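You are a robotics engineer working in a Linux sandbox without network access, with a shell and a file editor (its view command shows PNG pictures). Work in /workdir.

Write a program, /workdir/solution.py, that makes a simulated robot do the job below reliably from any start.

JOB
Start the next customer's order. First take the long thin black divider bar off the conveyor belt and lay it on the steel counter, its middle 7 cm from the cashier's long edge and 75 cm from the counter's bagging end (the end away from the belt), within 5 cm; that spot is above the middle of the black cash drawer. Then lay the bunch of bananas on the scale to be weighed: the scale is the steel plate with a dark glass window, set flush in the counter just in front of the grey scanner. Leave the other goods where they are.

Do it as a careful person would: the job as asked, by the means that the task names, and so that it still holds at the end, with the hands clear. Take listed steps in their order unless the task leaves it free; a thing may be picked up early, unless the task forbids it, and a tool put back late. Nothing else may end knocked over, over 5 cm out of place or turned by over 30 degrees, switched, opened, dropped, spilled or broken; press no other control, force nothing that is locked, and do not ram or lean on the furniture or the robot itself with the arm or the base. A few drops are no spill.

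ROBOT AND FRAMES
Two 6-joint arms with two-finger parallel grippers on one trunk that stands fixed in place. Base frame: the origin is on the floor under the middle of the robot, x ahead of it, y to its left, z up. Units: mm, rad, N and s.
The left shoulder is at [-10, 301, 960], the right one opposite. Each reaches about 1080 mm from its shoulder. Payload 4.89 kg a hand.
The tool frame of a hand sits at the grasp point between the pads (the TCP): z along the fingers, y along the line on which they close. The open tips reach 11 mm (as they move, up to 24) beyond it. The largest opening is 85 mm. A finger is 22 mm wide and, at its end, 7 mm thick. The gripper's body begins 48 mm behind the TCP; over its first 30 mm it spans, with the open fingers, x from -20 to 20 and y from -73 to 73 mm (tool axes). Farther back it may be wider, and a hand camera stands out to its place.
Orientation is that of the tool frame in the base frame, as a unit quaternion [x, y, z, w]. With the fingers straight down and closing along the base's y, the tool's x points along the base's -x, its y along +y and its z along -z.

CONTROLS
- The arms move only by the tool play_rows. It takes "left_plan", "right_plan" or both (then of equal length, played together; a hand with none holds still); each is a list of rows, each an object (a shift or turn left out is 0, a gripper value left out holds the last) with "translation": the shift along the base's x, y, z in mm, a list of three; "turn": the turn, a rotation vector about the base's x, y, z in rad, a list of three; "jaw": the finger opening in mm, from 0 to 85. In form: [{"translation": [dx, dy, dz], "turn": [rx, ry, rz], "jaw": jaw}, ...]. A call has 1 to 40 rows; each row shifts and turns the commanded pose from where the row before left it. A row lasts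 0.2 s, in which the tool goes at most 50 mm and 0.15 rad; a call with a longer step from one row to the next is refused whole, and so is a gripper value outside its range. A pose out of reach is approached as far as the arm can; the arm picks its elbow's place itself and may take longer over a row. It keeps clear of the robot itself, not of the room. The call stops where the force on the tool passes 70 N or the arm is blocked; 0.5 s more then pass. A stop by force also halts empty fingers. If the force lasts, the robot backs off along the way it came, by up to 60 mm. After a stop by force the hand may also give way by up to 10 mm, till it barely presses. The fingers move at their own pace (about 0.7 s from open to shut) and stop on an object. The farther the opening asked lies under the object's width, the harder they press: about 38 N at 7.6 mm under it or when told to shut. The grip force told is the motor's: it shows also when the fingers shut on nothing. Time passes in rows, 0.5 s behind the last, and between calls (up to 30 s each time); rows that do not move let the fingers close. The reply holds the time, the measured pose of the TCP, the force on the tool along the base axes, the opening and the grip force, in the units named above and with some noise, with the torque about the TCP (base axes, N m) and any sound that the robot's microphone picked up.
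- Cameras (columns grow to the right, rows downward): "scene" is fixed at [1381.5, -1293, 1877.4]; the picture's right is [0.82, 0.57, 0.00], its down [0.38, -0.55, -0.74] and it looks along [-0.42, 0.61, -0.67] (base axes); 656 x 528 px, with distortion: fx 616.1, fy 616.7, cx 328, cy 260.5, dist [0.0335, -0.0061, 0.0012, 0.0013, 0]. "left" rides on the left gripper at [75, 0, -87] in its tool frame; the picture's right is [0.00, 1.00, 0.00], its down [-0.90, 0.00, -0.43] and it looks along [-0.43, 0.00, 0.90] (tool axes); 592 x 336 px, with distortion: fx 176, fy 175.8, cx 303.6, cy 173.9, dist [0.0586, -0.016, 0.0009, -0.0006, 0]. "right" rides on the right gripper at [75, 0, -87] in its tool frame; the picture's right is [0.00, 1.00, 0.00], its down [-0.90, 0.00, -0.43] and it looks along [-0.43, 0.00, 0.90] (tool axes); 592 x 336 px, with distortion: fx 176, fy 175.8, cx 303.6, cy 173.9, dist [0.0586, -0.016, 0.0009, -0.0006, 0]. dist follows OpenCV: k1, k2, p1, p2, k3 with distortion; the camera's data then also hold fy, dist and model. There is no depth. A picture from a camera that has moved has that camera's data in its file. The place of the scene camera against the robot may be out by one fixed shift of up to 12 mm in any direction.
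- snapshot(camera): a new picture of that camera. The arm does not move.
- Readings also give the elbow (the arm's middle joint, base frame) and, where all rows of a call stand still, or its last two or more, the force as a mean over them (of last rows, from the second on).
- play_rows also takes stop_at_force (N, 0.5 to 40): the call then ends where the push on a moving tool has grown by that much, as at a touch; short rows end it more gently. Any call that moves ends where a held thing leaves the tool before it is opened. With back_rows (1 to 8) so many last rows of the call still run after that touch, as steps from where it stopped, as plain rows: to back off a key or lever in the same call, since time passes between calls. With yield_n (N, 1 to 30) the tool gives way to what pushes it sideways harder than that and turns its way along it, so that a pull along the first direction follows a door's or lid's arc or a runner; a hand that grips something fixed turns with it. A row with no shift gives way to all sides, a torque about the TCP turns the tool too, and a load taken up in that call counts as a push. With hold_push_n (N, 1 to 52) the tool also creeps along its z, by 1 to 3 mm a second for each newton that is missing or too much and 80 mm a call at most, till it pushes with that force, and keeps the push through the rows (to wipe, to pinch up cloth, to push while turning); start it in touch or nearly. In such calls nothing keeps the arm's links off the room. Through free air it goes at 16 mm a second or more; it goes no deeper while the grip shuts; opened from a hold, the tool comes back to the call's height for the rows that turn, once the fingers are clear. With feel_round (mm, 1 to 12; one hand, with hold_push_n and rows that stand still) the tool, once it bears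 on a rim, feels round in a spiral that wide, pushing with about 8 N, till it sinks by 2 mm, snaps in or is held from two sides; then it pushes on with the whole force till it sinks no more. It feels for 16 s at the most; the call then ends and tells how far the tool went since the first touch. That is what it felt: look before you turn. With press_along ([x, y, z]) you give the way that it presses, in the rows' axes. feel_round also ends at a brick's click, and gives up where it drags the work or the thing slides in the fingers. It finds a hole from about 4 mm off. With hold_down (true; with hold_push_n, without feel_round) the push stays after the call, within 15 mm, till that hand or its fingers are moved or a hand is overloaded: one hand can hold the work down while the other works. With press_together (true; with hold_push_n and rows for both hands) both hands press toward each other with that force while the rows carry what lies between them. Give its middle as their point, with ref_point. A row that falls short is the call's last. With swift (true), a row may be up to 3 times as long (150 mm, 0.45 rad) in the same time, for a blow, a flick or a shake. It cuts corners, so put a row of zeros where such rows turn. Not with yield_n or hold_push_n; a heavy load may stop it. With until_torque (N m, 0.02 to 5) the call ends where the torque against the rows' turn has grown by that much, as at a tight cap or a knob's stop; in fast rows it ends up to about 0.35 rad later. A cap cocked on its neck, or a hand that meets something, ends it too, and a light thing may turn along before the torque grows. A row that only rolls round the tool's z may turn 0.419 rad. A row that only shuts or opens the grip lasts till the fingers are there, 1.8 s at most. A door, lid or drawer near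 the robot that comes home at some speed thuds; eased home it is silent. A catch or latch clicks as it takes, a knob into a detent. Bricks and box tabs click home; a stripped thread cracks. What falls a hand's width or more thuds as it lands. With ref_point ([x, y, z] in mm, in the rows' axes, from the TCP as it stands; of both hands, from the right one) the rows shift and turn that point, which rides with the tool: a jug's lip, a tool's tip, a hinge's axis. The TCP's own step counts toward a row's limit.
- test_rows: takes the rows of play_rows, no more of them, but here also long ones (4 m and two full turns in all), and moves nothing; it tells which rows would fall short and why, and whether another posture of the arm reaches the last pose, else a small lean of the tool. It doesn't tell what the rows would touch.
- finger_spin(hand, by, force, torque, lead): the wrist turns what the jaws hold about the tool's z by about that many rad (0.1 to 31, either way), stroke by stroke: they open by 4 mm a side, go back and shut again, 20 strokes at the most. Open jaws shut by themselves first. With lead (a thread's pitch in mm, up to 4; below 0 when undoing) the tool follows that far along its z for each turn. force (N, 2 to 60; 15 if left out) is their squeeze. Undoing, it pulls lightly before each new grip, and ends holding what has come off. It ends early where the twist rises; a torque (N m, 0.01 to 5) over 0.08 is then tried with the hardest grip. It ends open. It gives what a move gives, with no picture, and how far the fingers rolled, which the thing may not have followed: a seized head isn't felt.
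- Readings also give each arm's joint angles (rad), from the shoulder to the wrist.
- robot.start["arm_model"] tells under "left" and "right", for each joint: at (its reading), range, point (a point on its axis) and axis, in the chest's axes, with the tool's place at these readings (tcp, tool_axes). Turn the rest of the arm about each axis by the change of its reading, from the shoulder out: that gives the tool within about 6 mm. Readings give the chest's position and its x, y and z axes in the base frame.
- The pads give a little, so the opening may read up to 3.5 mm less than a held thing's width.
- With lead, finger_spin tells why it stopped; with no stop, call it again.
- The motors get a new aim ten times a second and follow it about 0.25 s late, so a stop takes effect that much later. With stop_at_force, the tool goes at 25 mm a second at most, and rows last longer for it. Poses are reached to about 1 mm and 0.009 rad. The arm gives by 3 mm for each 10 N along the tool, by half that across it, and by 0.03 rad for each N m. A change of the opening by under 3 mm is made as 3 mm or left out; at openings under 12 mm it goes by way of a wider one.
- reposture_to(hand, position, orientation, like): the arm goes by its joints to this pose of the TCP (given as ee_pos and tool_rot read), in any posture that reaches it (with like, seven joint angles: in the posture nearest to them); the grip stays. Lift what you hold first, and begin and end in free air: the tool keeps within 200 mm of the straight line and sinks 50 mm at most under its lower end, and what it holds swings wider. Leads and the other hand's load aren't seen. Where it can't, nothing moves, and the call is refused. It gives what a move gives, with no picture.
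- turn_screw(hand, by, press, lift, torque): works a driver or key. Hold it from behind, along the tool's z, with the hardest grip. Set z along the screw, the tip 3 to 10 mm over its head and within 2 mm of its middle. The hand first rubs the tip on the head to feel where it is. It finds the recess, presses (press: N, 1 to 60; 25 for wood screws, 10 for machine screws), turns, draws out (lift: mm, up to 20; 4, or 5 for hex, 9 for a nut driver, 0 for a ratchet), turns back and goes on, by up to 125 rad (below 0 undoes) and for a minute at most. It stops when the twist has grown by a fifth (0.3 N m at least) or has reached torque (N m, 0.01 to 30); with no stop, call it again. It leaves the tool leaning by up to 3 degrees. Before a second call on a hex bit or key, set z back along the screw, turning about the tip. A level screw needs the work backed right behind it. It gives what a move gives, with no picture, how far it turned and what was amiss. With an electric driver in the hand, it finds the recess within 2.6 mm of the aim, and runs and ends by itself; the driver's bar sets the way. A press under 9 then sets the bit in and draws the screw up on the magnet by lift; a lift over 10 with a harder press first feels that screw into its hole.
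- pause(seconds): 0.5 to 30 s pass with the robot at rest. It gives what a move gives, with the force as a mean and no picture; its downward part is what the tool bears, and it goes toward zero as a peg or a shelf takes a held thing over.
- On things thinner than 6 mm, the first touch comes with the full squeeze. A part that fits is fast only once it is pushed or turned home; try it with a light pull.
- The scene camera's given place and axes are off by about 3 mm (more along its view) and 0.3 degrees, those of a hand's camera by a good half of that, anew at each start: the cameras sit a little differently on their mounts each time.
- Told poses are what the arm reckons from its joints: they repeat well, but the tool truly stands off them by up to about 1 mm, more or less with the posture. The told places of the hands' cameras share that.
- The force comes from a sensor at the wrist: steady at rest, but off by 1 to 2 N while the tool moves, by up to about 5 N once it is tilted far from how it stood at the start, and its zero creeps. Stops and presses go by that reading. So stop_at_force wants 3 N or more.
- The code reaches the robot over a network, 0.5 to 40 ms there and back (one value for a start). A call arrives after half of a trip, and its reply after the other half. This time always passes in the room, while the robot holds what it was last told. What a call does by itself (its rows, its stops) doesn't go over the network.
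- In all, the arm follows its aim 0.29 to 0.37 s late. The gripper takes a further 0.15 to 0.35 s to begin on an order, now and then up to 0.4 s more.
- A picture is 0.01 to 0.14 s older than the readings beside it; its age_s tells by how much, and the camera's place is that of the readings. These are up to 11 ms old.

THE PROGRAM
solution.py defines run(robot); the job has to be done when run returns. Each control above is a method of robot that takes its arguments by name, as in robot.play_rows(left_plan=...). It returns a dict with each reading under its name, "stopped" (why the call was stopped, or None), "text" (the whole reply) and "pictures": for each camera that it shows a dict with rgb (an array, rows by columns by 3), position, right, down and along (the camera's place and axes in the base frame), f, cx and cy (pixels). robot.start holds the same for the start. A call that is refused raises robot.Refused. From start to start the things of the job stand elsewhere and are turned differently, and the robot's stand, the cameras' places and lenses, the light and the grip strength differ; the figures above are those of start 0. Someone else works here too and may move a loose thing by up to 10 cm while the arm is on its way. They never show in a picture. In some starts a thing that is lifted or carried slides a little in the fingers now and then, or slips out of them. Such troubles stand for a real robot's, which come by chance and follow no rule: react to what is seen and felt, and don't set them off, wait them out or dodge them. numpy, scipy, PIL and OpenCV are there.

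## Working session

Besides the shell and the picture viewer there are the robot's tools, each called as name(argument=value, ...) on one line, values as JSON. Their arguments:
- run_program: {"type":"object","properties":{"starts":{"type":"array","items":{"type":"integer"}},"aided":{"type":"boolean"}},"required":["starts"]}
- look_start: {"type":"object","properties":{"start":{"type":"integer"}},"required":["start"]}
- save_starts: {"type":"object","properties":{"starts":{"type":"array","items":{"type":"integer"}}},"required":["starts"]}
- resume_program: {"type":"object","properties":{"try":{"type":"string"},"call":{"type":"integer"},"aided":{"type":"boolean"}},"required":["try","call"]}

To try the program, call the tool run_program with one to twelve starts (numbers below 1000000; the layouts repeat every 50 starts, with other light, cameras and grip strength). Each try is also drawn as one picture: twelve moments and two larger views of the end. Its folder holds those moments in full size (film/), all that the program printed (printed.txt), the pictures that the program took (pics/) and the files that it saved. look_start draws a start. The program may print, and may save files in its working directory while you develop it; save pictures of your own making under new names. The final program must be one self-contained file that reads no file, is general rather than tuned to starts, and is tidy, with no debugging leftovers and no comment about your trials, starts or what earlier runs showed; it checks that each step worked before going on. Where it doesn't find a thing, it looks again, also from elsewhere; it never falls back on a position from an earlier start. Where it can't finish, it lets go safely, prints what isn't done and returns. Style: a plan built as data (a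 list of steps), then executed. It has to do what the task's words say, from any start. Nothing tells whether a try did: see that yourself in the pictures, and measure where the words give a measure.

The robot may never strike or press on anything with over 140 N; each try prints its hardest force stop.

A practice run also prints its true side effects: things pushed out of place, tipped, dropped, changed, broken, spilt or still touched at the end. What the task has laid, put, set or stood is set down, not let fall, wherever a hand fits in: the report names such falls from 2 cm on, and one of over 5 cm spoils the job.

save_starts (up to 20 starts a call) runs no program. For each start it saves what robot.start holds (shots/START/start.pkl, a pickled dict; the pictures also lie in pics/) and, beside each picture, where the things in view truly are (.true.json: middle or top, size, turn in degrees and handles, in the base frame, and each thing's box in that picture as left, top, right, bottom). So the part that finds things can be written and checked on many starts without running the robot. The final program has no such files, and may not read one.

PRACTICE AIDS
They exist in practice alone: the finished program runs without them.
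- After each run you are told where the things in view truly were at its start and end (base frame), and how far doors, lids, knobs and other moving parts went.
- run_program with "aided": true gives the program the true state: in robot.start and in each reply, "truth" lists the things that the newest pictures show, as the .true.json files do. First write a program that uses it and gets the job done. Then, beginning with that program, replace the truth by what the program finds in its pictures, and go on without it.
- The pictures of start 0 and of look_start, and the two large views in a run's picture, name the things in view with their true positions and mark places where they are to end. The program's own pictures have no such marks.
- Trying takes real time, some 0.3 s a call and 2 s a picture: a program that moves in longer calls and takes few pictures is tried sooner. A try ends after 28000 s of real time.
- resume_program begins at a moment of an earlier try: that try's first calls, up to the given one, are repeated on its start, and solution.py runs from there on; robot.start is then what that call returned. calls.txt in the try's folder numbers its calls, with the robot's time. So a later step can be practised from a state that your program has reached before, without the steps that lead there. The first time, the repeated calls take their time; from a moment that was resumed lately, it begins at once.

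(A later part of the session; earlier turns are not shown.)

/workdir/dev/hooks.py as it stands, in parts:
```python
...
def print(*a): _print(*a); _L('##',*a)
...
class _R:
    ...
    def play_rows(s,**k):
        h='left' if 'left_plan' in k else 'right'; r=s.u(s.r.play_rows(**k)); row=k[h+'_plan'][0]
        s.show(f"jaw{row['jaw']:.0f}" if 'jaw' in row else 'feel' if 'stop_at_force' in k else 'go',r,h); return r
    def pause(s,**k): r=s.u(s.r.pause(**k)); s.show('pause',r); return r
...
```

run_program(starts=[1018,1119,1222,1324,1425,1527,1640,1747])

```text
start 1018: the program ran to its end; ended at 248 s after 152 calls; force stops 0; side effects: none; picture: runs/026_start1018/film.png
truly, at the start (base frame, mm): lane divider bar middle [1088.0, -643.0, 884.0], turned 162.0 degrees; front strip top [585.0, -50.0, 870.0], turned -90.0 degrees; bunch of bananas middle [653.0, -270.0, 903.0], turned 103.0 degrees; scale top [910.0, -467.0, 870.0], turned -90.0 degrees; crumpled receipt middle [621.0, -750.0, 885.0], turned -90.0 degrees; lane light switch middle [471.0, -554.0, 766.0], turned to 12.0 degrees (shut -12.0, open 12.0); belt switch middle [471.0, -468.0, 764.0], turned to -12.0 degrees (shut -12.0, open 12.0); ink pad middle [385.0, -840.0, 878.0], turned 0.0 degrees; cash drawer middle [577.0, -44.0, 752.0], slid to 0.0 (shut 0.0, open 310.0); printer test key middle [210.0, -884.0, 996.0], slid to -0.0 (shut 0.0, open 2.0); till power switch middle [471.0, -382.0, 766.0], turned to 12.0 degrees (shut -12.0, open 12.0); grey bank card middle [765.0, -160.0, 870.0], turned -96.0 degrees; baked beans can middle [850.0, 130.0, 925.0], turned -90.0 degrees
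truly, at the end (base frame, mm): lane divider bar middle [533.0, -47.0, 884.0], turned 91.0 degrees; front strip top [585.0, -50.0, 870.0], turned -90.0 degrees; bunch of bananas middle [917.0, -464.0, 903.0], turned 148.0 degrees; scale top [910.0, -467.0, 870.0], turned -90.0 degrees; grey bank card middle [765.0, -160.0, 870.0], turned -96.0 degrees; cash drawer middle [577.0, -44.0, 752.0], slid to 0.0 (shut 0.0, open 310.0); tomato soup can middle [870.0, 40.0, 920.0], turned -65.0 degrees; baked beans can middle [850.0, 130.0, 925.0], turned -90.0 degrees; tomato soup can middle [900.0, -60.0, 920.0], turned -110.0 degrees; sweet corn can middle [890.0, -160.0, 925.0], turned -85.0 degrees
truly, parts that move: lane light switch turns from -12 (shut) to 12 (open) degrees: 12 at the start, 12 to 12 on the way, 12 at the end; belt switch turns from -12 (shut) to 12 (open) degrees: -12 at the start, -12 to -12 on the way, -12 at the end; cash drawer slides from 0 (shut) to 310 (open) mm: 0 at the start, 0 to 0 on the way, 0 at the end; printer test key slides from 0 (shut) to 2 (open) mm: -0 at the start, -0 to -0 on the way, -0 at the end; till power switch turns from -12 (shut) to 12 (open) degrees: 12 at the start, 12 to 12 on the way, 12 at the end; scale platter slides from 0 (shut) to 8 (open) mm: 0 at the start, 0 to 0.3 on the way, 0.3 at the end; number zero key slides from 0 (shut) to 3 (open) mm: -0 at the start, -0 to -0 on the way, -0 at the end; number one key slides from 0 (shut) to 3 (open) mm: -0 at the start, -0 to -0 on the way, -0 at the end
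done: measure the counter
done: find the scale
lay the divider bar on the counter: stopped in row 10 (right hand): the held thing left the tool; the commanded pose is now the measured one
lay the divider bar on the counter: stopped in row 15 (right hand): the held thing left the tool; the commanded pose is now the measured one
done: lay the divider bar on the counter
lay the bananas on the scale: stopped in row 8 (right hand): the held thing left the tool; the commanded pose is now the measured one
done: lay the bananas on the scale
done: see that the bar is still in its place

start 1119: the program ran to its end; ended at 135 s after 74 calls; force stops 0; side effects: none; picture: runs/026_start1119/film.png
truly, at the start (base frame, mm): lane divider bar middle [1038.0, -643.0, 884.0], turned 162.0 degrees; front strip top [535.0, -50.0, 870.0], turned -90.0 degrees; bunch of bananas middle [597.0, -243.0, 903.0], turned -108.0 degrees; scale top [860.0, -467.0, 870.0], turned -90.0 degrees; belt switch middle [421.0, -468.0, 764.0], turned to -12.0 degrees (shut -12.0, open 12.0); till power switch middle [421.0, -382.0, 766.0], turned to 12.0 degrees (shut -12.0, open 12.0); lane light switch middle [421.0, -554.0, 766.0], turned to 12.0 degrees (shut -12.0, open 12.0); grey bank card middle [715.0, -160.0, 870.0], turned -96.0 degrees; cash drawer middle [527.0, -44.0, 752.0], slid to 0.0 (shut 0.0, open 310.0); tomato soup can middle [820.0, 40.0, 920.0], turned -65.0 degrees; baked beans can middle [800.0, 130.0, 925.0], turned -90.0 degrees; tomato soup can middle [850.0, -60.0, 920.0], turned -110.0 degrees
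truly, at the end (base frame, mm): lane divider bar middle [483.0, -43.0, 884.0], turned 91.0 degrees; front strip top [535.0, -50.0, 870.0], turned -90.0 degrees; bunch of bananas middle [871.0, -465.0, 903.0], turned -152.0 degrees; scale top [860.0, -467.0, 870.0], turned -90.0 degrees; grey bank card middle [715.0, -160.0, 870.0], turned -96.0 degrees; cash drawer middle [527.0, -44.0, 752.0], slid to 0.0 (shut 0.0, open 310.0); tomato soup can middle [820.0, 40.0, 920.0], turned -65.0 degrees; baked beans can middle [800.0, 130.0, 925.0], turned -90.0 degrees; tomato soup can middle [850.0, -60.0, 920.0], turned -110.0 degrees; sweet corn can middle [840.0, -160.0, 925.0], turned -85.0 degrees
truly, parts that move: belt switch turns from -12 (shut) to 12 (open) degrees: -12 at the start, -12 to -12 on the way, -12 at the end; till power switch turns from -12 (shut) to 12 (open) degrees: 12 at the start, 12 to 12 on the way, 12 at the end; lane light switch turns from -12 (shut) to 12 (open) degrees: 12 at the start, 12 to 12 on the way, 12 at the end; cash drawer slides from 0 (shut) to 310 (open) mm: 0 at the start, 0 to 0 on the way, 0 at the end; scale platter slides from 0 (shut) to 8 (open) mm: 0 at the start, 0 to 0.3 on the way, 0.3 at the end; number zero key slides from 0 (shut) to 3 (open) mm: -0 at the start, -0 to -0 on the way, -0 at the end; enter key slides from 0 (shut) to 3 (open) mm: -0 at the start, -0 to -0 on the way, -0 at the end; number seven key slides from 0 (shut) to 3 (open) mm: -0 at the start, -0 to -0 on the way, -0 at the end
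done: measure the counter
done: find the scale
done: lay the divider bar on the counter
done: lay the bananas on the scale
done: see that the bar is still in its place

start 1222: the program ran to its end; ended at 161 s after 91 calls; force stops 0; side effects: none; picture: runs/026_start1222/film.png
truly, at the start (base frame, mm): lane divider bar middle [1038.0, -643.0, 884.0], turned 162.0 degrees; front strip top [535.0, -50.0, 870.0], turned -90.0 degrees; bunch of bananas middle [598.0, -266.0, 903.0], turned -105.0 degrees; scale top [860.0, -467.0, 870.0], turned -90.0 degrees; grey bank card middle [715.0, -160.0, 870.0], turned -96.0 degrees; cash drawer middle [527.0, -44.0, 752.0], slid to 0.0 (shut 0.0, open 310.0); tomato soup can middle [820.0, 40.0, 920.0], turned -65.0 degrees; baked beans can middle [800.0, 130.0, 925.0], turned -90.0 degrees; tomato soup can middle [850.0, -60.0, 920.0], turned -110.0 degrees; crumpled receipt middle [571.0, -750.0, 885.0], turned -90.0 degrees; sweet corn can middle [840.0, -160.0, 925.0], turned -85.0 degrees
truly, at the end (base frame, mm): lane divider bar middle [478.0, -39.0, 884.0], turned 90.0 degrees; front strip top [535.0, -50.0, 870.0], turned -90.0 degrees; bunch of bananas middle [863.0, -471.0, 903.0], turned -149.0 degrees; scale top [860.0, -467.0, 870.0], turned -90.0 degrees; grey bank card middle [715.0, -160.0, 870.0], turned -96.0 degrees; cash drawer middle [527.0, -44.0, 752.0], slid to 0.0 (shut 0.0, open 310.0); tomato soup can middle [820.0, 40.0, 920.0], turned -65.0 degrees; baked beans can middle [800.0, 130.0, 925.0], turned -90.0 degrees; tomato soup can middle [850.0, -60.0, 920.0], turned -110.0 degrees; sweet corn can middle [840.0, -160.0, 925.0], turned -85.0 degrees
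truly, parts that move: cash drawer slides from 0 (shut) to 310 (open) mm: 0 at the start, 0 to 0 on the way, 0 at the end; belt switch turns from -12 (shut) to 12 (open) degrees: -12 at the start, -12 to -12 on the way, -12 at the end; till power switch turns from -12 (shut) to 12 (open) degrees: 12 at the start, 12 to 12 on the way, 12 at the end; lane light switch turns from -12 (shut) to 12 (open) degrees: 12 at the start, 12 to 12 on the way, 12 at the end; scale platter slides from 0 (shut) to 8 (open) mm: 0 at the start, 0 to 0.3 on the way, 0.3 at the end; number zero key slides from 0 (shut) to 3 (open) mm: -0 at the start, -0 to -0 on the way, -0 at the end; number one key slides from 0 (shut) to 3 (open) mm: -0 at the start, -0 to -0 on the way, -0 at the end; number four key slides from 0 (shut) to 3 (open) mm: -0 at the start, -0 to -0 on the way, -0 at the end
done: measure the counter
done: find the scale
lay the divider bar on the counter: stopped in row 8 (right hand): the held thing left the tool; the commanded pose is now the measured one
done: lay the divider bar on the counter
done: lay the bananas on the scale
done: see that the bar is still in its place

start 1324: the program ran to its end; ended at 127 s after 72 calls; force stops 0; side effects: none; picture: runs/026_start1324/film.png
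truly, at the start (base frame, mm): lane divider bar middle [988.0, -643.0, 884.0], turned 162.0 degrees; front strip top [485.0, -50.0, 870.0], turned -90.0 degrees; bunch of bananas middle [560.0, -260.0, 903.0], turned -90.0 degrees; scale top [810.0, -467.0, 870.0], turned -90.0 degrees; crumpled receipt middle [521.0, -750.0, 885.0], turned -90.0 degrees; tomato soup can middle [770.0, 40.0, 920.0], turned -65.0 degrees; grey bank card middle [665.0, -160.0, 870.0], turned -96.0 degrees; baked beans can middle [750.0, 130.0, 925.0], turned -90.0 degrees; ink pad middle [285.0, -840.0, 878.0], turned 0.0 degrees; tomato soup can middle [800.0, -60.0, 920.0], turned -110.0 degrees; sweet corn can middle [790.0, -160.0, 925.0], turned -85.0 degrees; twenty dollar bill middle [665.0, 300.0, 870.0], its own corners [[627.0, 375.0, 870.0], [638.0, 220.0, 870.0], [703.0, 224.0, 870.0], [693.0, 380.0, 870.0]], 100% lying open
truly, at the end (base frame, mm): lane divider bar middle [429.0, -49.0, 884.0], turned 90.0 degrees; front strip top [485.0, -50.0, 870.0], turned -90.0 degrees; bunch of bananas middle [823.0, -466.0, 903.0], turned -153.0 degrees; scale top [810.0, -467.0, 870.0], turned -90.0 degrees; grey bank card middle [665.0, -160.0, 870.0], turned -96.0 degrees; cash drawer middle [477.0, -44.0, 752.0], slid to 0.0 (shut 0.0, open 310.0); tomato soup can middle [770.0, 40.0, 920.0], turned -65.0 degrees; baked beans can middle [750.0, 130.0, 925.0], turned -90.0 degrees; tomato soup can middle [800.0, -60.0, 920.0], turned -110.0 degrees; sweet corn can middle [790.0, -160.0, 925.0], turned -85.0 degrees
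truly, parts that move: lane light switch turns from -12 (shut) to 12 (open) degrees: 12 at the start, 12 to 12 on the way, 12 at the end; belt switch turns from -12 (shut) to 12 (open) degrees: -12 at the start, -12 to -12 on the way, -12 at the end; till power switch turns from -12 (shut) to 12 (open) degrees: 12 at the start, 12 to 12 on the way, 12 at the end; scale platter slides from 0 (shut) to 8 (open) mm: 0 at the start, 0 to 0.3 on the way, 0.3 at the end; cash drawer slides from 0 (shut) to 310 (open) mm: 0 at the start, 0 to 0 on the way, 0 at the end; number zero key slides from 0 (shut) to 3 (open) mm: -0 at the start, -0 to -0 on the way, -0 at the end; enter key slides from 0 (shut) to 3 (open) mm: -0 at the start, -0 to -0 on the way, -0 at the end; number seven key slides from 0 (shut) to 3 (open) mm: -0 at the start, -0 to -0 on the way, -0 at the end
done: measure the counter
done: find the scale
done: lay the divider bar on the counter
done: lay the bananas on the scale
done: see that the bar is still in its place

start 1425: the program ran to its end; ended at 136 s after 73 calls; force stops 0; side effects: none; picture: runs/026_start1425/film.png
truly, at the start (base frame, mm): lane divider bar middle [1038.0, -593.0, 884.0], turned 162.0 degrees; front strip top [535.0, 0.0, 870.0], turned -90.0 degrees; bunch of bananas middle [609.0, -230.0, 903.0], turned -90.0 degrees; scale top [860.0, -417.0, 870.0], turned -90.0 degrees; crumpled receipt middle [571.0, -700.0, 885.0], turned -90.0 degrees; grey bank card middle [715.0, -110.0, 870.0], turned -96.0 degrees; cash drawer middle [527.0, 6.0, 752.0], slid to 0.0 (shut 0.0, open 310.0); scale platter middle [866.0, -418.0, 864.0], slid to 0.0 (shut 0.0, open 8.0); sweet corn can middle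 [840.0, -110.0, 925.0], turned -85.0 degrees; tomato soup can middle [820.0, 90.0, 920.0], turned -65.0 degrees; blue gift card middle [755.0, -245.0, 870.0], turned -70.0 degrees; tomato soup can middle [850.0, -10.0, 920.0], turned -110.0 degrees; baked beans can middle [800.0, 180.0, 925.0], turned -90.0 degrees
truly, at the end (base frame, mm): lane divider bar middle [477.0, 2.0, 884.0], turned 91.0 degrees; front strip top [535.0, 0.0, 870.0], turned -90.0 degrees; bunch of bananas middle [871.0, -418.0, 903.0], turned -152.0 degrees; scale top [860.0, -417.0, 870.0], turned -90.0 degrees; grey bank card middle [715.0, -110.0, 870.0], turned -96.0 degrees; cash drawer middle [527.0, 6.0, 752.0], slid to 0.0 (shut 0.0, open 310.0); tomato soup can middle [820.0, 90.0, 920.0], turned -65.0 degrees; baked beans can middle [800.0, 180.0, 925.0], turned -90.0 degrees; tomato soup can middle [850.0, -10.0, 920.0], turned -110.0 degrees; sweet corn can middle [840.0, -110.0, 925.0], turned -85.0 degrees
truly, parts that move: cash drawer slides from 0 (shut) to 310 (open) mm: 0 at the start, 0 to 0 on the way, 0 at the end; scale platter slides from 0 (shut) to 8 (open) mm: 0 at the start, 0 to 0.3 on the way, 0.3 at the end; lane light switch turns from -12 (shut) to 12 (open) degrees: 12 at the start, 12 to 12 on the way, 12 at the end; belt switch turns from -12 (shut) to 12 (open) degrees: -12 at the start, -12 to -12 on the way, -12 at the end; number one key slides from 0 (shut) to 3 (open) mm: -0 at the start, -0 to -0 on the way, -0 at the end; number four key slides from 0 (shut) to 3 (open) mm: -0 at the start, -0 to -0 on the way, -0 at the end; enter key slides from 0 (shut) to 3 (open) mm: -0 at the start, -0 to -0 on the way, -0 at the end; number seven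 key slides from 0 (shut) to 3 (open) mm: -0 at the start, -0 to -0 on the way, -0 at the end
done: measure the counter
done: find the scale
done: lay the divider bar on the counter
done: lay the bananas on the scale
done: see that the bar is still in its place

start 1527: the program ran to its end; ended at 145 s after 80 calls; force stops 0; side effects: none; picture: runs/026_start1527/film.png
truly, at the start (base frame, mm): lane divider bar middle [1088.0, -643.0, 884.0], turned 162.0 degrees; front strip top [585.0, -50.0, 870.0], turned -90.0 degrees; bunch of bananas middle [660.0, -260.0, 903.0], turned -90.0 degrees; scale top [910.0, -467.0, 870.0], turned -90.0 degrees; crumpled receipt middle [621.0, -750.0, 885.0], turned -90.0 degrees; lane light switch middle [471.0, -554.0, 766.0], turned to 12.0 degrees (shut -12.0, open 12.0); belt switch middle [471.0, -468.0, 764.0], turned to -12.0 degrees (shut -12.0, open 12.0); ink pad middle [385.0, -840.0, 878.0], turned 0.0 degrees; till power switch middle [471.0, -382.0, 766.0], turned to 12.0 degrees (shut -12.0, open 12.0); cash drawer middle [577.0, -44.0, 752.0], slid to 0.0 (shut 0.0, open 310.0); printer test key middle [210.0, -884.0, 996.0], slid to -0.0 (shut 0.0, open 2.0); grey bank card middle [765.0, -160.0, 870.0], turned -96.0 degrees; baked beans can middle [850.0, 130.0, 925.0], turned -90.0 degrees
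truly, at the end (base frame, mm): lane divider bar middle [525.0, -43.0, 884.0], turned 90.0 degrees; front strip top [585.0, -50.0, 870.0], turned -90.0 degrees; bunch of bananas middle [922.0, -469.0, 903.0], turned -153.0 degrees; scale top [910.0, -467.0, 870.0], turned -90.0 degrees; grey bank card middle [765.0, -160.0, 870.0], turned -96.0 degrees; cash drawer middle [577.0, -44.0, 752.0], slid to 0.0 (shut 0.0, open 310.0); tomato soup can middle [870.0, 40.0, 920.0], turned -65.0 degrees; baked beans can middle [850.0, 130.0, 925.0], turned -90.0 degrees; tomato soup can middle [900.0, -60.0, 920.0], turned -110.0 degrees; sweet corn can middle [890.0, -160.0, 925.0], turned -85.0 degrees
truly, parts that move: lane light switch turns from -12 (shut) to 12 (open) degrees: 12 at the start, 12 to 12 on the way, 12 at the end; belt switch turns from -12 (shut) to 12 (open) degrees: -12 at the start, -12 to -12 on the way, -12 at the end; till power switch turns from -12 (shut) to 12 (open) degrees: 12 at the start, 12 to 12 on the way, 12 at the end; cash drawer slides from 0 (shut) to 310 (open) mm: 0 at the start, 0 to 0 on the way, 0 at the end; printer test key slides from 0 (shut) to 2 (open) mm: -0 at the start, -0 to -0 on the way, -0 at the end; scale platter slides from 0 (shut) to 8 (open) mm: 0 at the start, 0 to 0.3 on the way, 0.3 at the end; number zero key slides from 0 (shut) to 3 (open) mm: -0 at the start, -0 to -0 on the way, -0 at the end; number one key slides from 0 (shut) to 3 (open) mm: -0 at the start, -0 to -0 on the way, -0 at the end
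done: measure the counter
done: find the scale
done: lay the divider bar on the counter
lay the bananas on the scale: it no longer lies where it was seen
done: lay the bananas on the scale
done: see that the bar is still in its place

start 1640: the program ran to its end; ended at 217 s after 124 calls; force stops 0; side effects: none; picture: runs/026_start1640/film.png
truly, at the start (base frame, mm): lane divider bar middle [988.0, -593.0, 884.0], turned 162.0 degrees; front strip top [485.0, 0.0, 870.0], turned -90.0 degrees; bunch of bananas middle [560.0, -210.0, 903.0], turned -90.0 degrees; scale top [810.0, -417.0, 870.0], turned -90.0 degrees; grey bank card middle [665.0, -110.0, 870.0], turned -96.0 degrees; crumpled receipt middle [521.0, -700.0, 885.0], turned -90.0 degrees; cash drawer middle [477.0, 6.0, 752.0], slid to 0.0 (shut 0.0, open 310.0); tomato soup can middle [770.0, 90.0, 920.0], turned -65.0 degrees; sweet corn can middle [790.0, -110.0, 925.0], turned -85.0 degrees; tomato soup can middle [800.0, -10.0, 920.0], turned -110.0 degrees; baked beans can middle [750.0, 180.0, 925.0], turned -90.0 degrees; blue gift card middle [705.0, -245.0, 870.0], turned -70.0 degrees; ink pad middle [285.0, -790.0, 878.0], turned 0.0 degrees
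truly, at the end (base frame, mm): lane divider bar middle [423.0, 6.0, 884.0], turned 89.0 degrees; front strip top [485.0, 0.0, 870.0], turned -90.0 degrees; bunch of bananas middle [821.0, -420.0, 903.0], turned -153.0 degrees; scale top [810.0, -417.0, 870.0], turned -90.0 degrees; grey bank card middle [665.0, -110.0, 870.0], turned -96.0 degrees; cash drawer middle [477.0, 6.0, 752.0], slid to 0.0 (shut 0.0, open 310.0); tomato soup can middle [770.0, 90.0, 920.0], turned -65.0 degrees; baked beans can middle [750.0, 180.0, 925.0], turned -90.0 degrees; tomato soup can middle [800.0, -10.0, 920.0], turned -110.0 degrees; sweet corn can middle [790.0, -110.0, 925.0], turned -85.0 degrees
truly, parts that move: cash drawer slides from 0 (shut) to 310 (open) mm: 0 at the start, 0 to 0 on the way, 0 at the end; lane light switch turns from -12 (shut) to 12 (open) degrees: 12 at the start, 12 to 12 on the way, 12 at the end; belt switch turns from -12 (shut) to 12 (open) degrees: -12 at the start, -12 to -12 on the way, -12 at the end; till power switch turns from -12 (shut) to 12 (open) degrees: 12 at the start, 12 to 12 on the way, 12 at the end; scale platter slides from 0 (shut) to 8 (open) mm: 0 at the start, 0 to 0.3 on the way, 0.3 at the end; number zero key slides from 0 (shut) to 3 (open) mm: -0 at the start, -0 to -0 on the way, -0 at the end; number one key slides from 0 (shut) to 3 (open) mm: -0 at the start, -0 to -0 on the way, -0 at the end; double zero key slides from 0 (shut) to 3 (open) mm: -0 at the start, -0 to -0 on the way, -0 at the end
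done: measure the counter
done: find the scale
lay the divider bar on the counter: stopped in row 15 (right hand): the held thing left the tool; the commanded pose is now the measured one
lay the divider bar on the counter: stopped in row 5 (right hand): the held thing left the tool; the commanded pose is now the measured one
lay the divider bar on the counter: stopped in row 5 (right hand): the held thing left the tool; the commanded pose is now the measured one
done: lay the divider bar on the counter
done: lay the bananas on the scale
done: see that the bar is still in its place

start 1747: the program ran to its end; ended at 178 s after 103 calls; force stops 0; side effects: none; picture: runs/026_start1747/film.png
truly, at the start (base frame, mm): lane divider bar middle [1038.0, -593.0, 884.0], turned 162.0 degrees; front strip top [535.0, 0.0, 870.0], turned -90.0 degrees; bunch of bananas middle [610.0, -210.0, 903.0], turned -90.0 degrees; scale top [860.0, -417.0, 870.0], turned -90.0 degrees; grey bank card middle [715.0, -110.0, 870.0], turned -96.0 degrees; lane light switch middle [421.0, -504.0, 766.0], turned to 12.0 degrees (shut -12.0, open 12.0); belt switch middle [421.0, -418.0, 764.0], turned to -12.0 degrees (shut -12.0, open 12.0); crumpled receipt middle [571.0, -700.0, 885.0], turned -90.0 degrees; cash drawer middle [527.0, 6.0, 752.0], slid to 0.0 (shut 0.0, open 310.0); till power switch middle [421.0, -332.0, 766.0], turned to 12.0 degrees (shut -12.0, open 12.0); tomato soup can middle [820.0, 90.0, 920.0], turned -65.0 degrees; sweet corn can middle [840.0, -110.0, 925.0], turned -85.0 degrees
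truly, at the end (base frame, mm): lane divider bar middle [473.0, 9.0, 884.0], turned 90.0 degrees; front strip top [535.0, 0.0, 870.0], turned -90.0 degrees; bunch of bananas middle [871.0, -420.0, 903.0], turned -153.0 degrees; scale top [860.0, -417.0, 870.0], turned -90.0 degrees; grey bank card middle [715.0, -110.0, 870.0], turned -96.0 degrees; cash drawer middle [527.0, 6.0, 752.0], slid to 0.0 (shut 0.0, open 310.0); tomato soup can middle [820.0, 90.0, 920.0], turned -65.0 degrees; baked beans can middle [800.0, 180.0, 925.0], turned -90.0 degrees; tomato soup can middle [850.0, -10.0, 920.0], turned -110.0 degrees; sweet corn can middle [840.0, -110.0, 925.0], turned -85.0 degrees
truly, parts that move: lane light switch turns from -12 (shut) to 12 (open) degrees: 12 at the start, 12 to 12 on the way, 12 at the end; belt switch turns from -12 (shut) to 12 (open) degrees: -12 at the start, -12 to -12 on the way, -12 at the end; cash drawer slides from 0 (shut) to 310 (open) mm: 0 at the start, 0 to 0 on the way, 0 at the end; till power switch turns from -12 (shut) to 12 (open) degrees: 12 at the start, 12 to 12 on the way, 12 at the end; scale platter slides from 0 (shut) to 8 (open) mm: 0 at the start, 0 to 0.3 on the way, 0.3 at the end; number zero key slides from 0 (shut) to 3 (open) mm: -0 at the start, -0 to -0 on the way, -0 at the end; number one key slides from 0 (shut) to 3 (open) mm: -0 at the start, -0 to -0 on the way, -0 at the end; double zero key slides from 0 (shut) to 3 (open) mm: -0 at the start, -0 to -0 on the way, -0 at the end
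done: measure the counter
done: find the scale
done: lay the divider bar on the counter
lay the bananas on the scale: it slipped as the fingers closed
lay the bananas on the scale: it no longer lies where it was seen
done: lay the bananas on the scale
done: see that the bar is still in its place
```

View /workdir/runs/026_start1640/film.png

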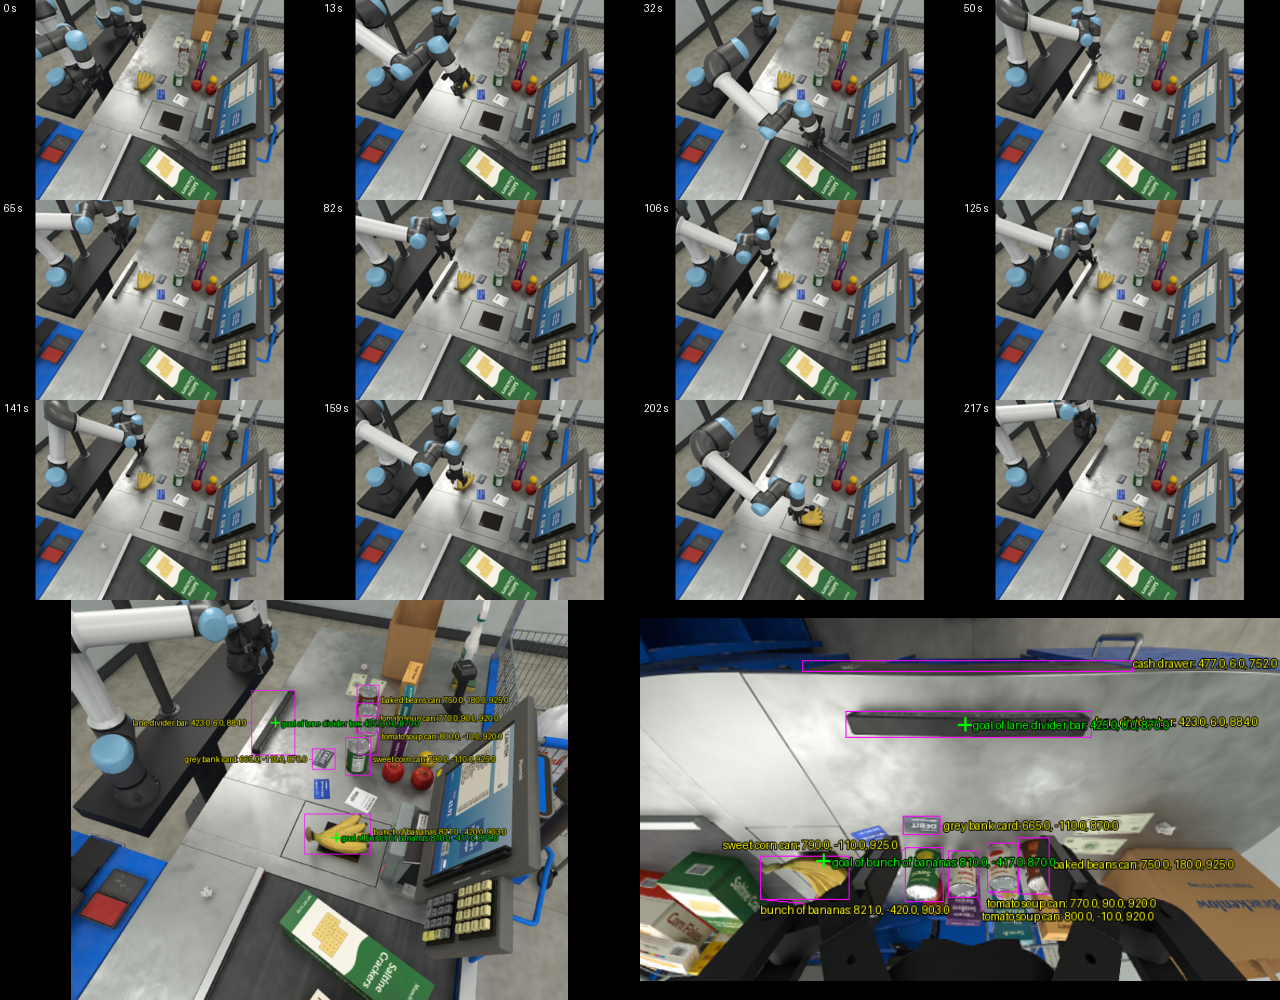

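View /workdir/runs/026_start1747/film.png

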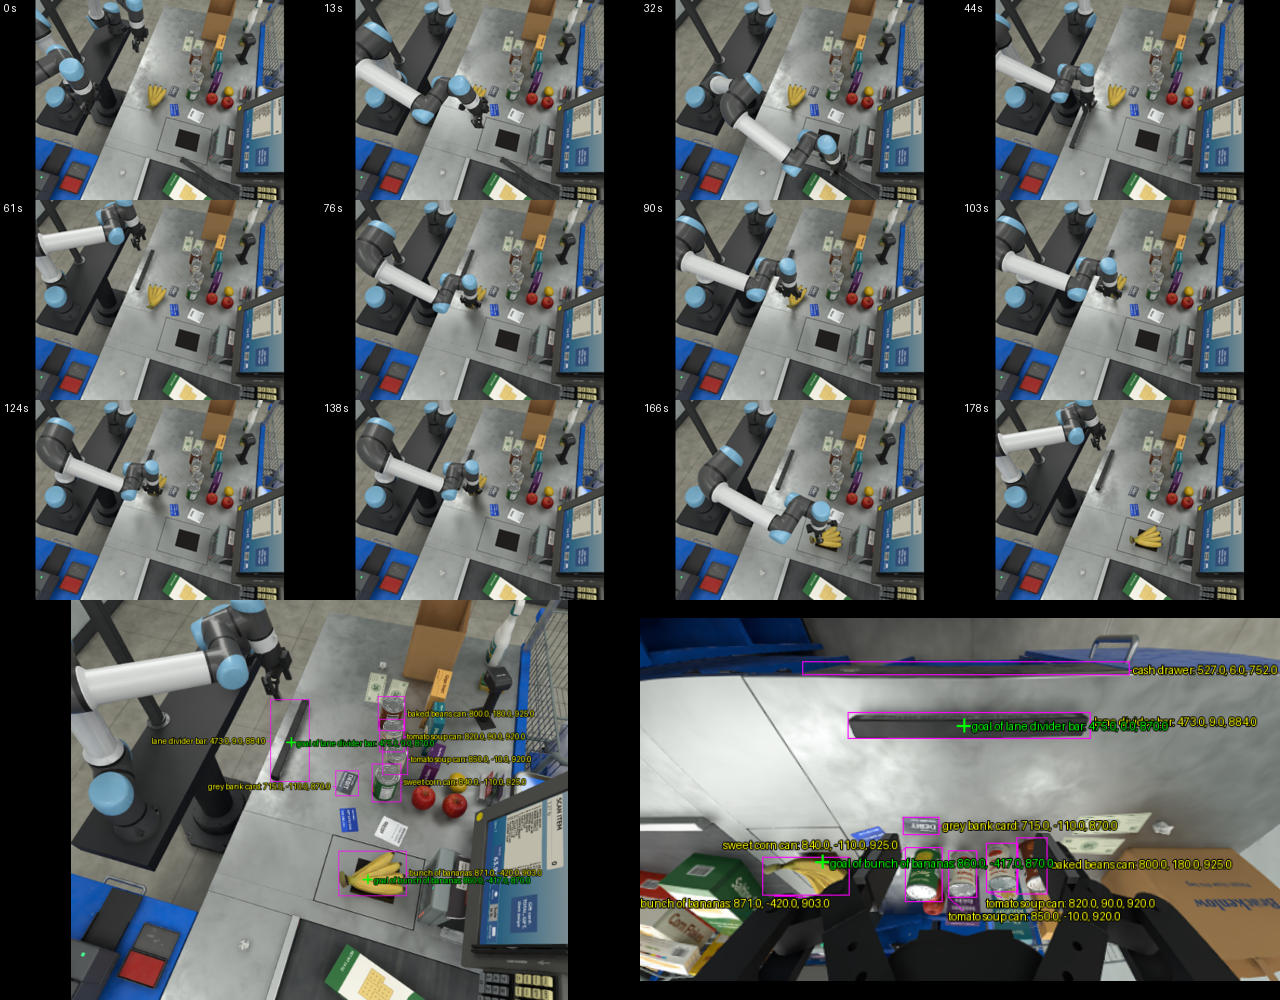

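```bash
cd /workdir && sed -n '22,80p' runs/026_start1640/calls.txt | tr '\n' ';'; echo; python3 - <<'E'
import cv2,glob,numpy as np
fs=sorted(glob.glob('/workdir/runs/026_start1640/film/*.png'))[3:9]
ims=[]
for f in fs:
    im=cv2.imread(f); h,w=im.shape[:2]
    c=im[int(.12*h):int(.55*h),int(.2*w):int(.55*w)]
    c=cv2.resize(c,(420,420)); cv2.putText(c,f.split('/')[-1],(5,20),0,.6,(0,255,0),2); ims.append(c)
cv2.imwrite('/tmp/m2.png',np.vstack([np.hstack(ims[:3]),np.hstack(ims[3:])]))
E
```

```text
22 44.5 s play_rows;23 47.9 s play_rows;24 49.0 s pause;25 50.0 s pause;26 52.0 s play_rows;27 53.5 s play_rows;28 53.5 s snapshot;29 57.5 s play_rows;30 59.4 s play_rows;31 59.4 s snapshot;32 61.3 s play_rows;33 61.4 s snapshot;34 64.8 s play_rows;35 68.7 s play_rows;36 68.7 s snapshot;37 72.0 s play_rows;38 73.1 s pause;39 74.9 s play_rows;40 76.7 s play_rows;41 77.8 s pause;42 78.8 s pause;43 80.9 s play_rows;44 82.1 s play_rows;45 82.2 s snapshot;46 86.1 s play_rows;47 88.0 s play_rows;48 88.0 s snapshot;49 89.8 s play_rows;50 89.8 s snapshot;51 93.2 s play_rows;52 97.1 s play_rows;53 97.1 s snapshot;54 100.5 s play_rows;55 101.5 s pause;56 103.2 s play_rows;57 105.0 s play_rows;58 106.0 s pause;59 107.0 s pause;60 108.9 s play_rows;61 110.2 s play_rows;62 110.2 s snapshot;63 114.2 s play_rows;64 116.1 s play_rows;65 116.1 s snapshot;66 117.8 s play_rows;67 117.9 s snapshot;68 121.5 s play_rows;69 125.3 s play_rows;70 125.4 s snapshot;71 128.7 s play_rows;72 129.7 s pause;73 131.6 s play_rows;74 133.3 s play_rows;75 133.3 s snapshot;76 134.7 s play_rows;77 137.6 s play_rows;78 138.7 s play_rows;79 140.7 s play_rows;80 142.4 s play_rows;
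```

View /tmp/m2.png

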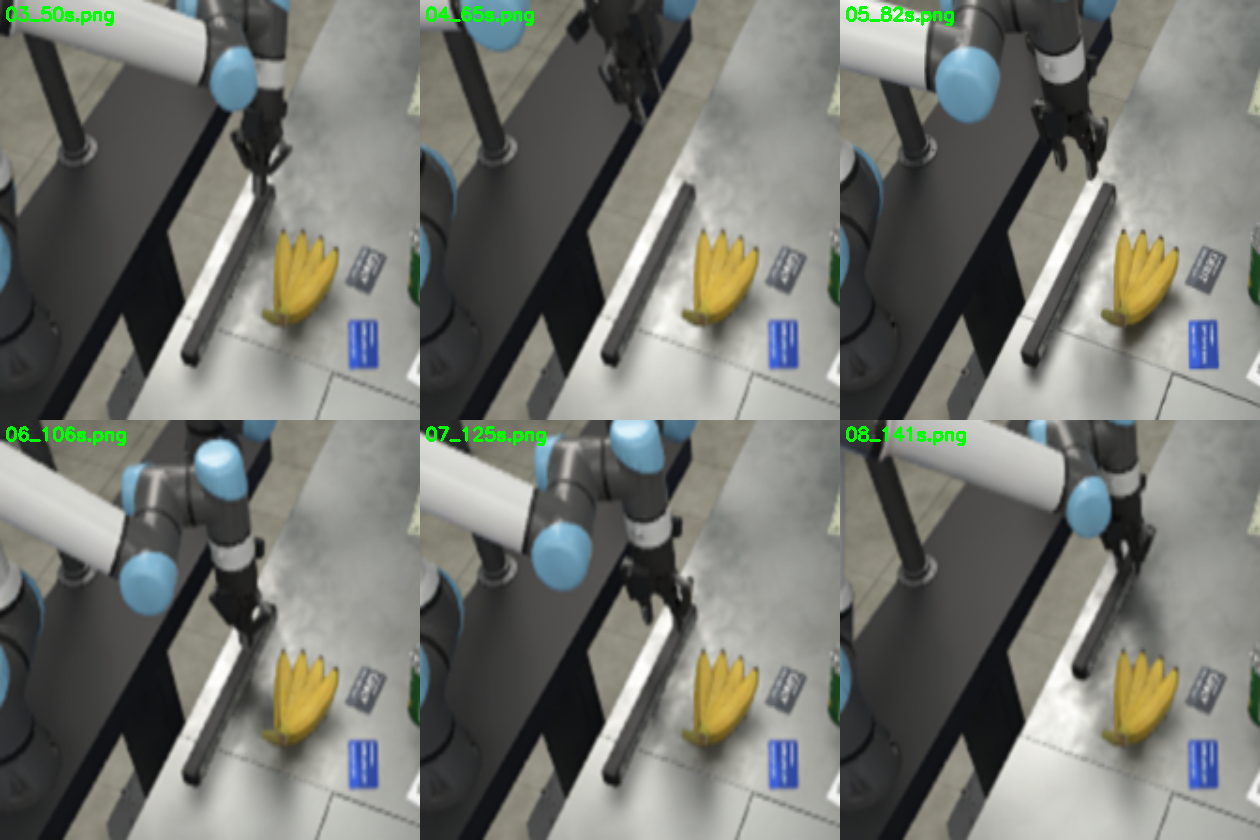

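```bash
cd /workdir && cat > solution.py <<'E'
def run(robot):
    def show(n, r): print(n, r["right_ee_pos"][2], r["right_width"], r["right_grip_force"], r["right_force"][2], r["right_moment"], r["stopped"] or ""); return r
    r = show("start", robot.start)
    for i in range(6):
        r = robot.play_rows(right_plan=[{"jaw": 0}, {}, {}])
        r = show("lift", robot.play_rows(right_plan=[{"translation": [0, 0, 5.6]}] * 5))
        r = show("hold", robot.pause(seconds=2))
        if r["right_width"] < 20:
            r = robot.play_rows(right_plan=[{"jaw": 52}, {}, {}])
        r = robot.play_rows(right_plan=[{"translation": [0, 0, (900 - r["right_ee_pos"][2]) / 2]}] * 2, stop_at_force=5)
        r = robot.play_rows(right_plan=[{"jaw": 52}, {}, {}])
        r = robot.play_rows(right_plan=[{"translation": [0, 0, 900 - r["right_ee_pos"][2]]}])
E
```

```text
(no output)
```

resume_program(try="026_start1640", call=38, aided=true)

```text
start 1640: the program ran to its end; ended at 139 s after 38 calls; force stops 0; side effects: none; picture: runs/027_start1640/film.png
truly, at the start (base frame, mm): lane divider bar middle [988.0, -593.0, 884.0], turned 162.0 degrees; front strip top [485.0, 0.0, 870.0], turned -90.0 degrees; bunch of bananas middle [560.0, -210.0, 903.0], turned -90.0 degrees; scale top [810.0, -417.0, 870.0], turned -90.0 degrees; grey bank card middle [665.0, -110.0, 870.0], turned -96.0 degrees; crumpled receipt middle [521.0, -700.0, 885.0], turned -90.0 degrees; cash drawer middle [477.0, 6.0, 752.0], slid to 0.0 (shut 0.0, open 310.0); tomato soup can middle [770.0, 90.0, 920.0], turned -65.0 degrees; sweet corn can middle [790.0, -110.0, 925.0], turned -85.0 degrees; tomato soup can middle [800.0, -10.0, 920.0], turned -110.0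 degrees; baked beans can middle [750.0, 180.0, 925.0], turned -90.0 degrees; blue gift card middle [705.0, -245.0, 870.0], turned -70.0 degrees; ink pad middle [285.0, -790.0, 878.0], turned 0.0 degrees
truly, at the end (base frame, mm): lane divider bar middle [423.0, -201.0, 884.0], turned 89.0 degrees; front strip top [485.0, 0.0, 870.0], turned -90.0 degrees; bunch of bananas middle [560.0, -210.0, 903.0], turned -90.0 degrees; scale top [810.0, -417.0, 870.0], turned -90.0 degrees; grey bank card middle [665.0, -110.0, 870.0], turned -96.0 degrees; blue gift card middle [705.0, -245.0, 870.0], turned -70.0 degrees; sweet corn can middle [790.0, -110.0, 925.0], turned -85.0 degrees; tomato soup can middle [800.0, -10.0, 920.0], turned -110.0 degrees; tomato soup can middle [770.0, 90.0, 920.0], turned -65.0 degrees; coupon slip middle [845.0, -245.0, 870.0], its own corners [[812.0, -198.0, 870.0], [795.0, -274.0, 870.0], [878.0, -292.0, 870.0], [895.0, -216.0, 870.0]], 100% lying open
truly, parts that move: cash drawer slides from 0 (shut) to 310 (open) mm: 0 at the start, 0 to 0 on the way, 0 at the end; scale platter slides from 0 (shut) to 8 (open) mm: 0 at the start, 0 to 0 on the way, 0 at the end; number zero key slides from 0 (shut) to 3 (open) mm: -0 at the start, -0 to -0 on the way, -0 at the end; number one key slides from 0 (shut) to 3 (open) mm: -0 at the start, -0 to -0 on the way, -0 at the end; double zero key slides from 0 (shut) to 3 (open) mm: -0 at the start, -0 to -0 on the way, -0 at the end; number two key slides from 0 (shut) to 3 (open) mm: -0 at the start, -0 to -0 on the way, -0 at the end; number four key slides from 0 (shut) to 3 (open) mm: -0 at the start, -0 to -0 on the way, -0 at the end; number three key slides from 0 (shut) to 3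 (open) mm: -0 at the start, -0 to -0 on the way, -0 at the end
start 900.1 52.1 0.2 0.9 [-0.04, -0.08, 0.01] 
lift 928.3 0.0 23.6 0.1 [-0.05, -0.01, -0.01] stopped in row 5 (right hand): the held thing left the tool; the commanded pose is now the measured one
hold 928.2 0.0 23.3 -0.3 [0.01, -0.01, 0.0] 
lift 927.5 0.0 23.2 0.0 [0.01, -0.08, 0.0] stopped in row 5 (right hand): the held thing left the tool; the commanded pose is now the measured one
hold 927.4 0.0 23.3 -0.1 [0.01, -0.06, 0.0] 
lift 927.8 28.1 28.8 -1.1 [0.06, -0.04, -0.01] 
hold 927.7 28.1 29.0 -0.9 [0.05, -0.04, -0.01] 
lift 928.4 28.1 28.2 -1.0 [0.08, -0.09, -0.01] 
hold 928.3 28.1 29.0 -1.3 [0.07, -0.04, 0.0] 
lift 927.8 28.1 28.4 -1.2 [0.03, -0.01, -0.01] 
hold 927.7 28.1 28.5 -1.5 [0.12, 0.0, 0.0] 
lift 927.7 28.1 28.5 -1.8 [0.09, -0.09, 0.0] 
hold 927.6 28.1 28.8 -1.6 [0.07, -0.06, 0.0]
```

```bash
cd /workdir && cp dev/core.py solution.py && md5sum solution.py
```

```text
c408b5f2986c2e13ee8f0dd1d17de354  solution.py
```

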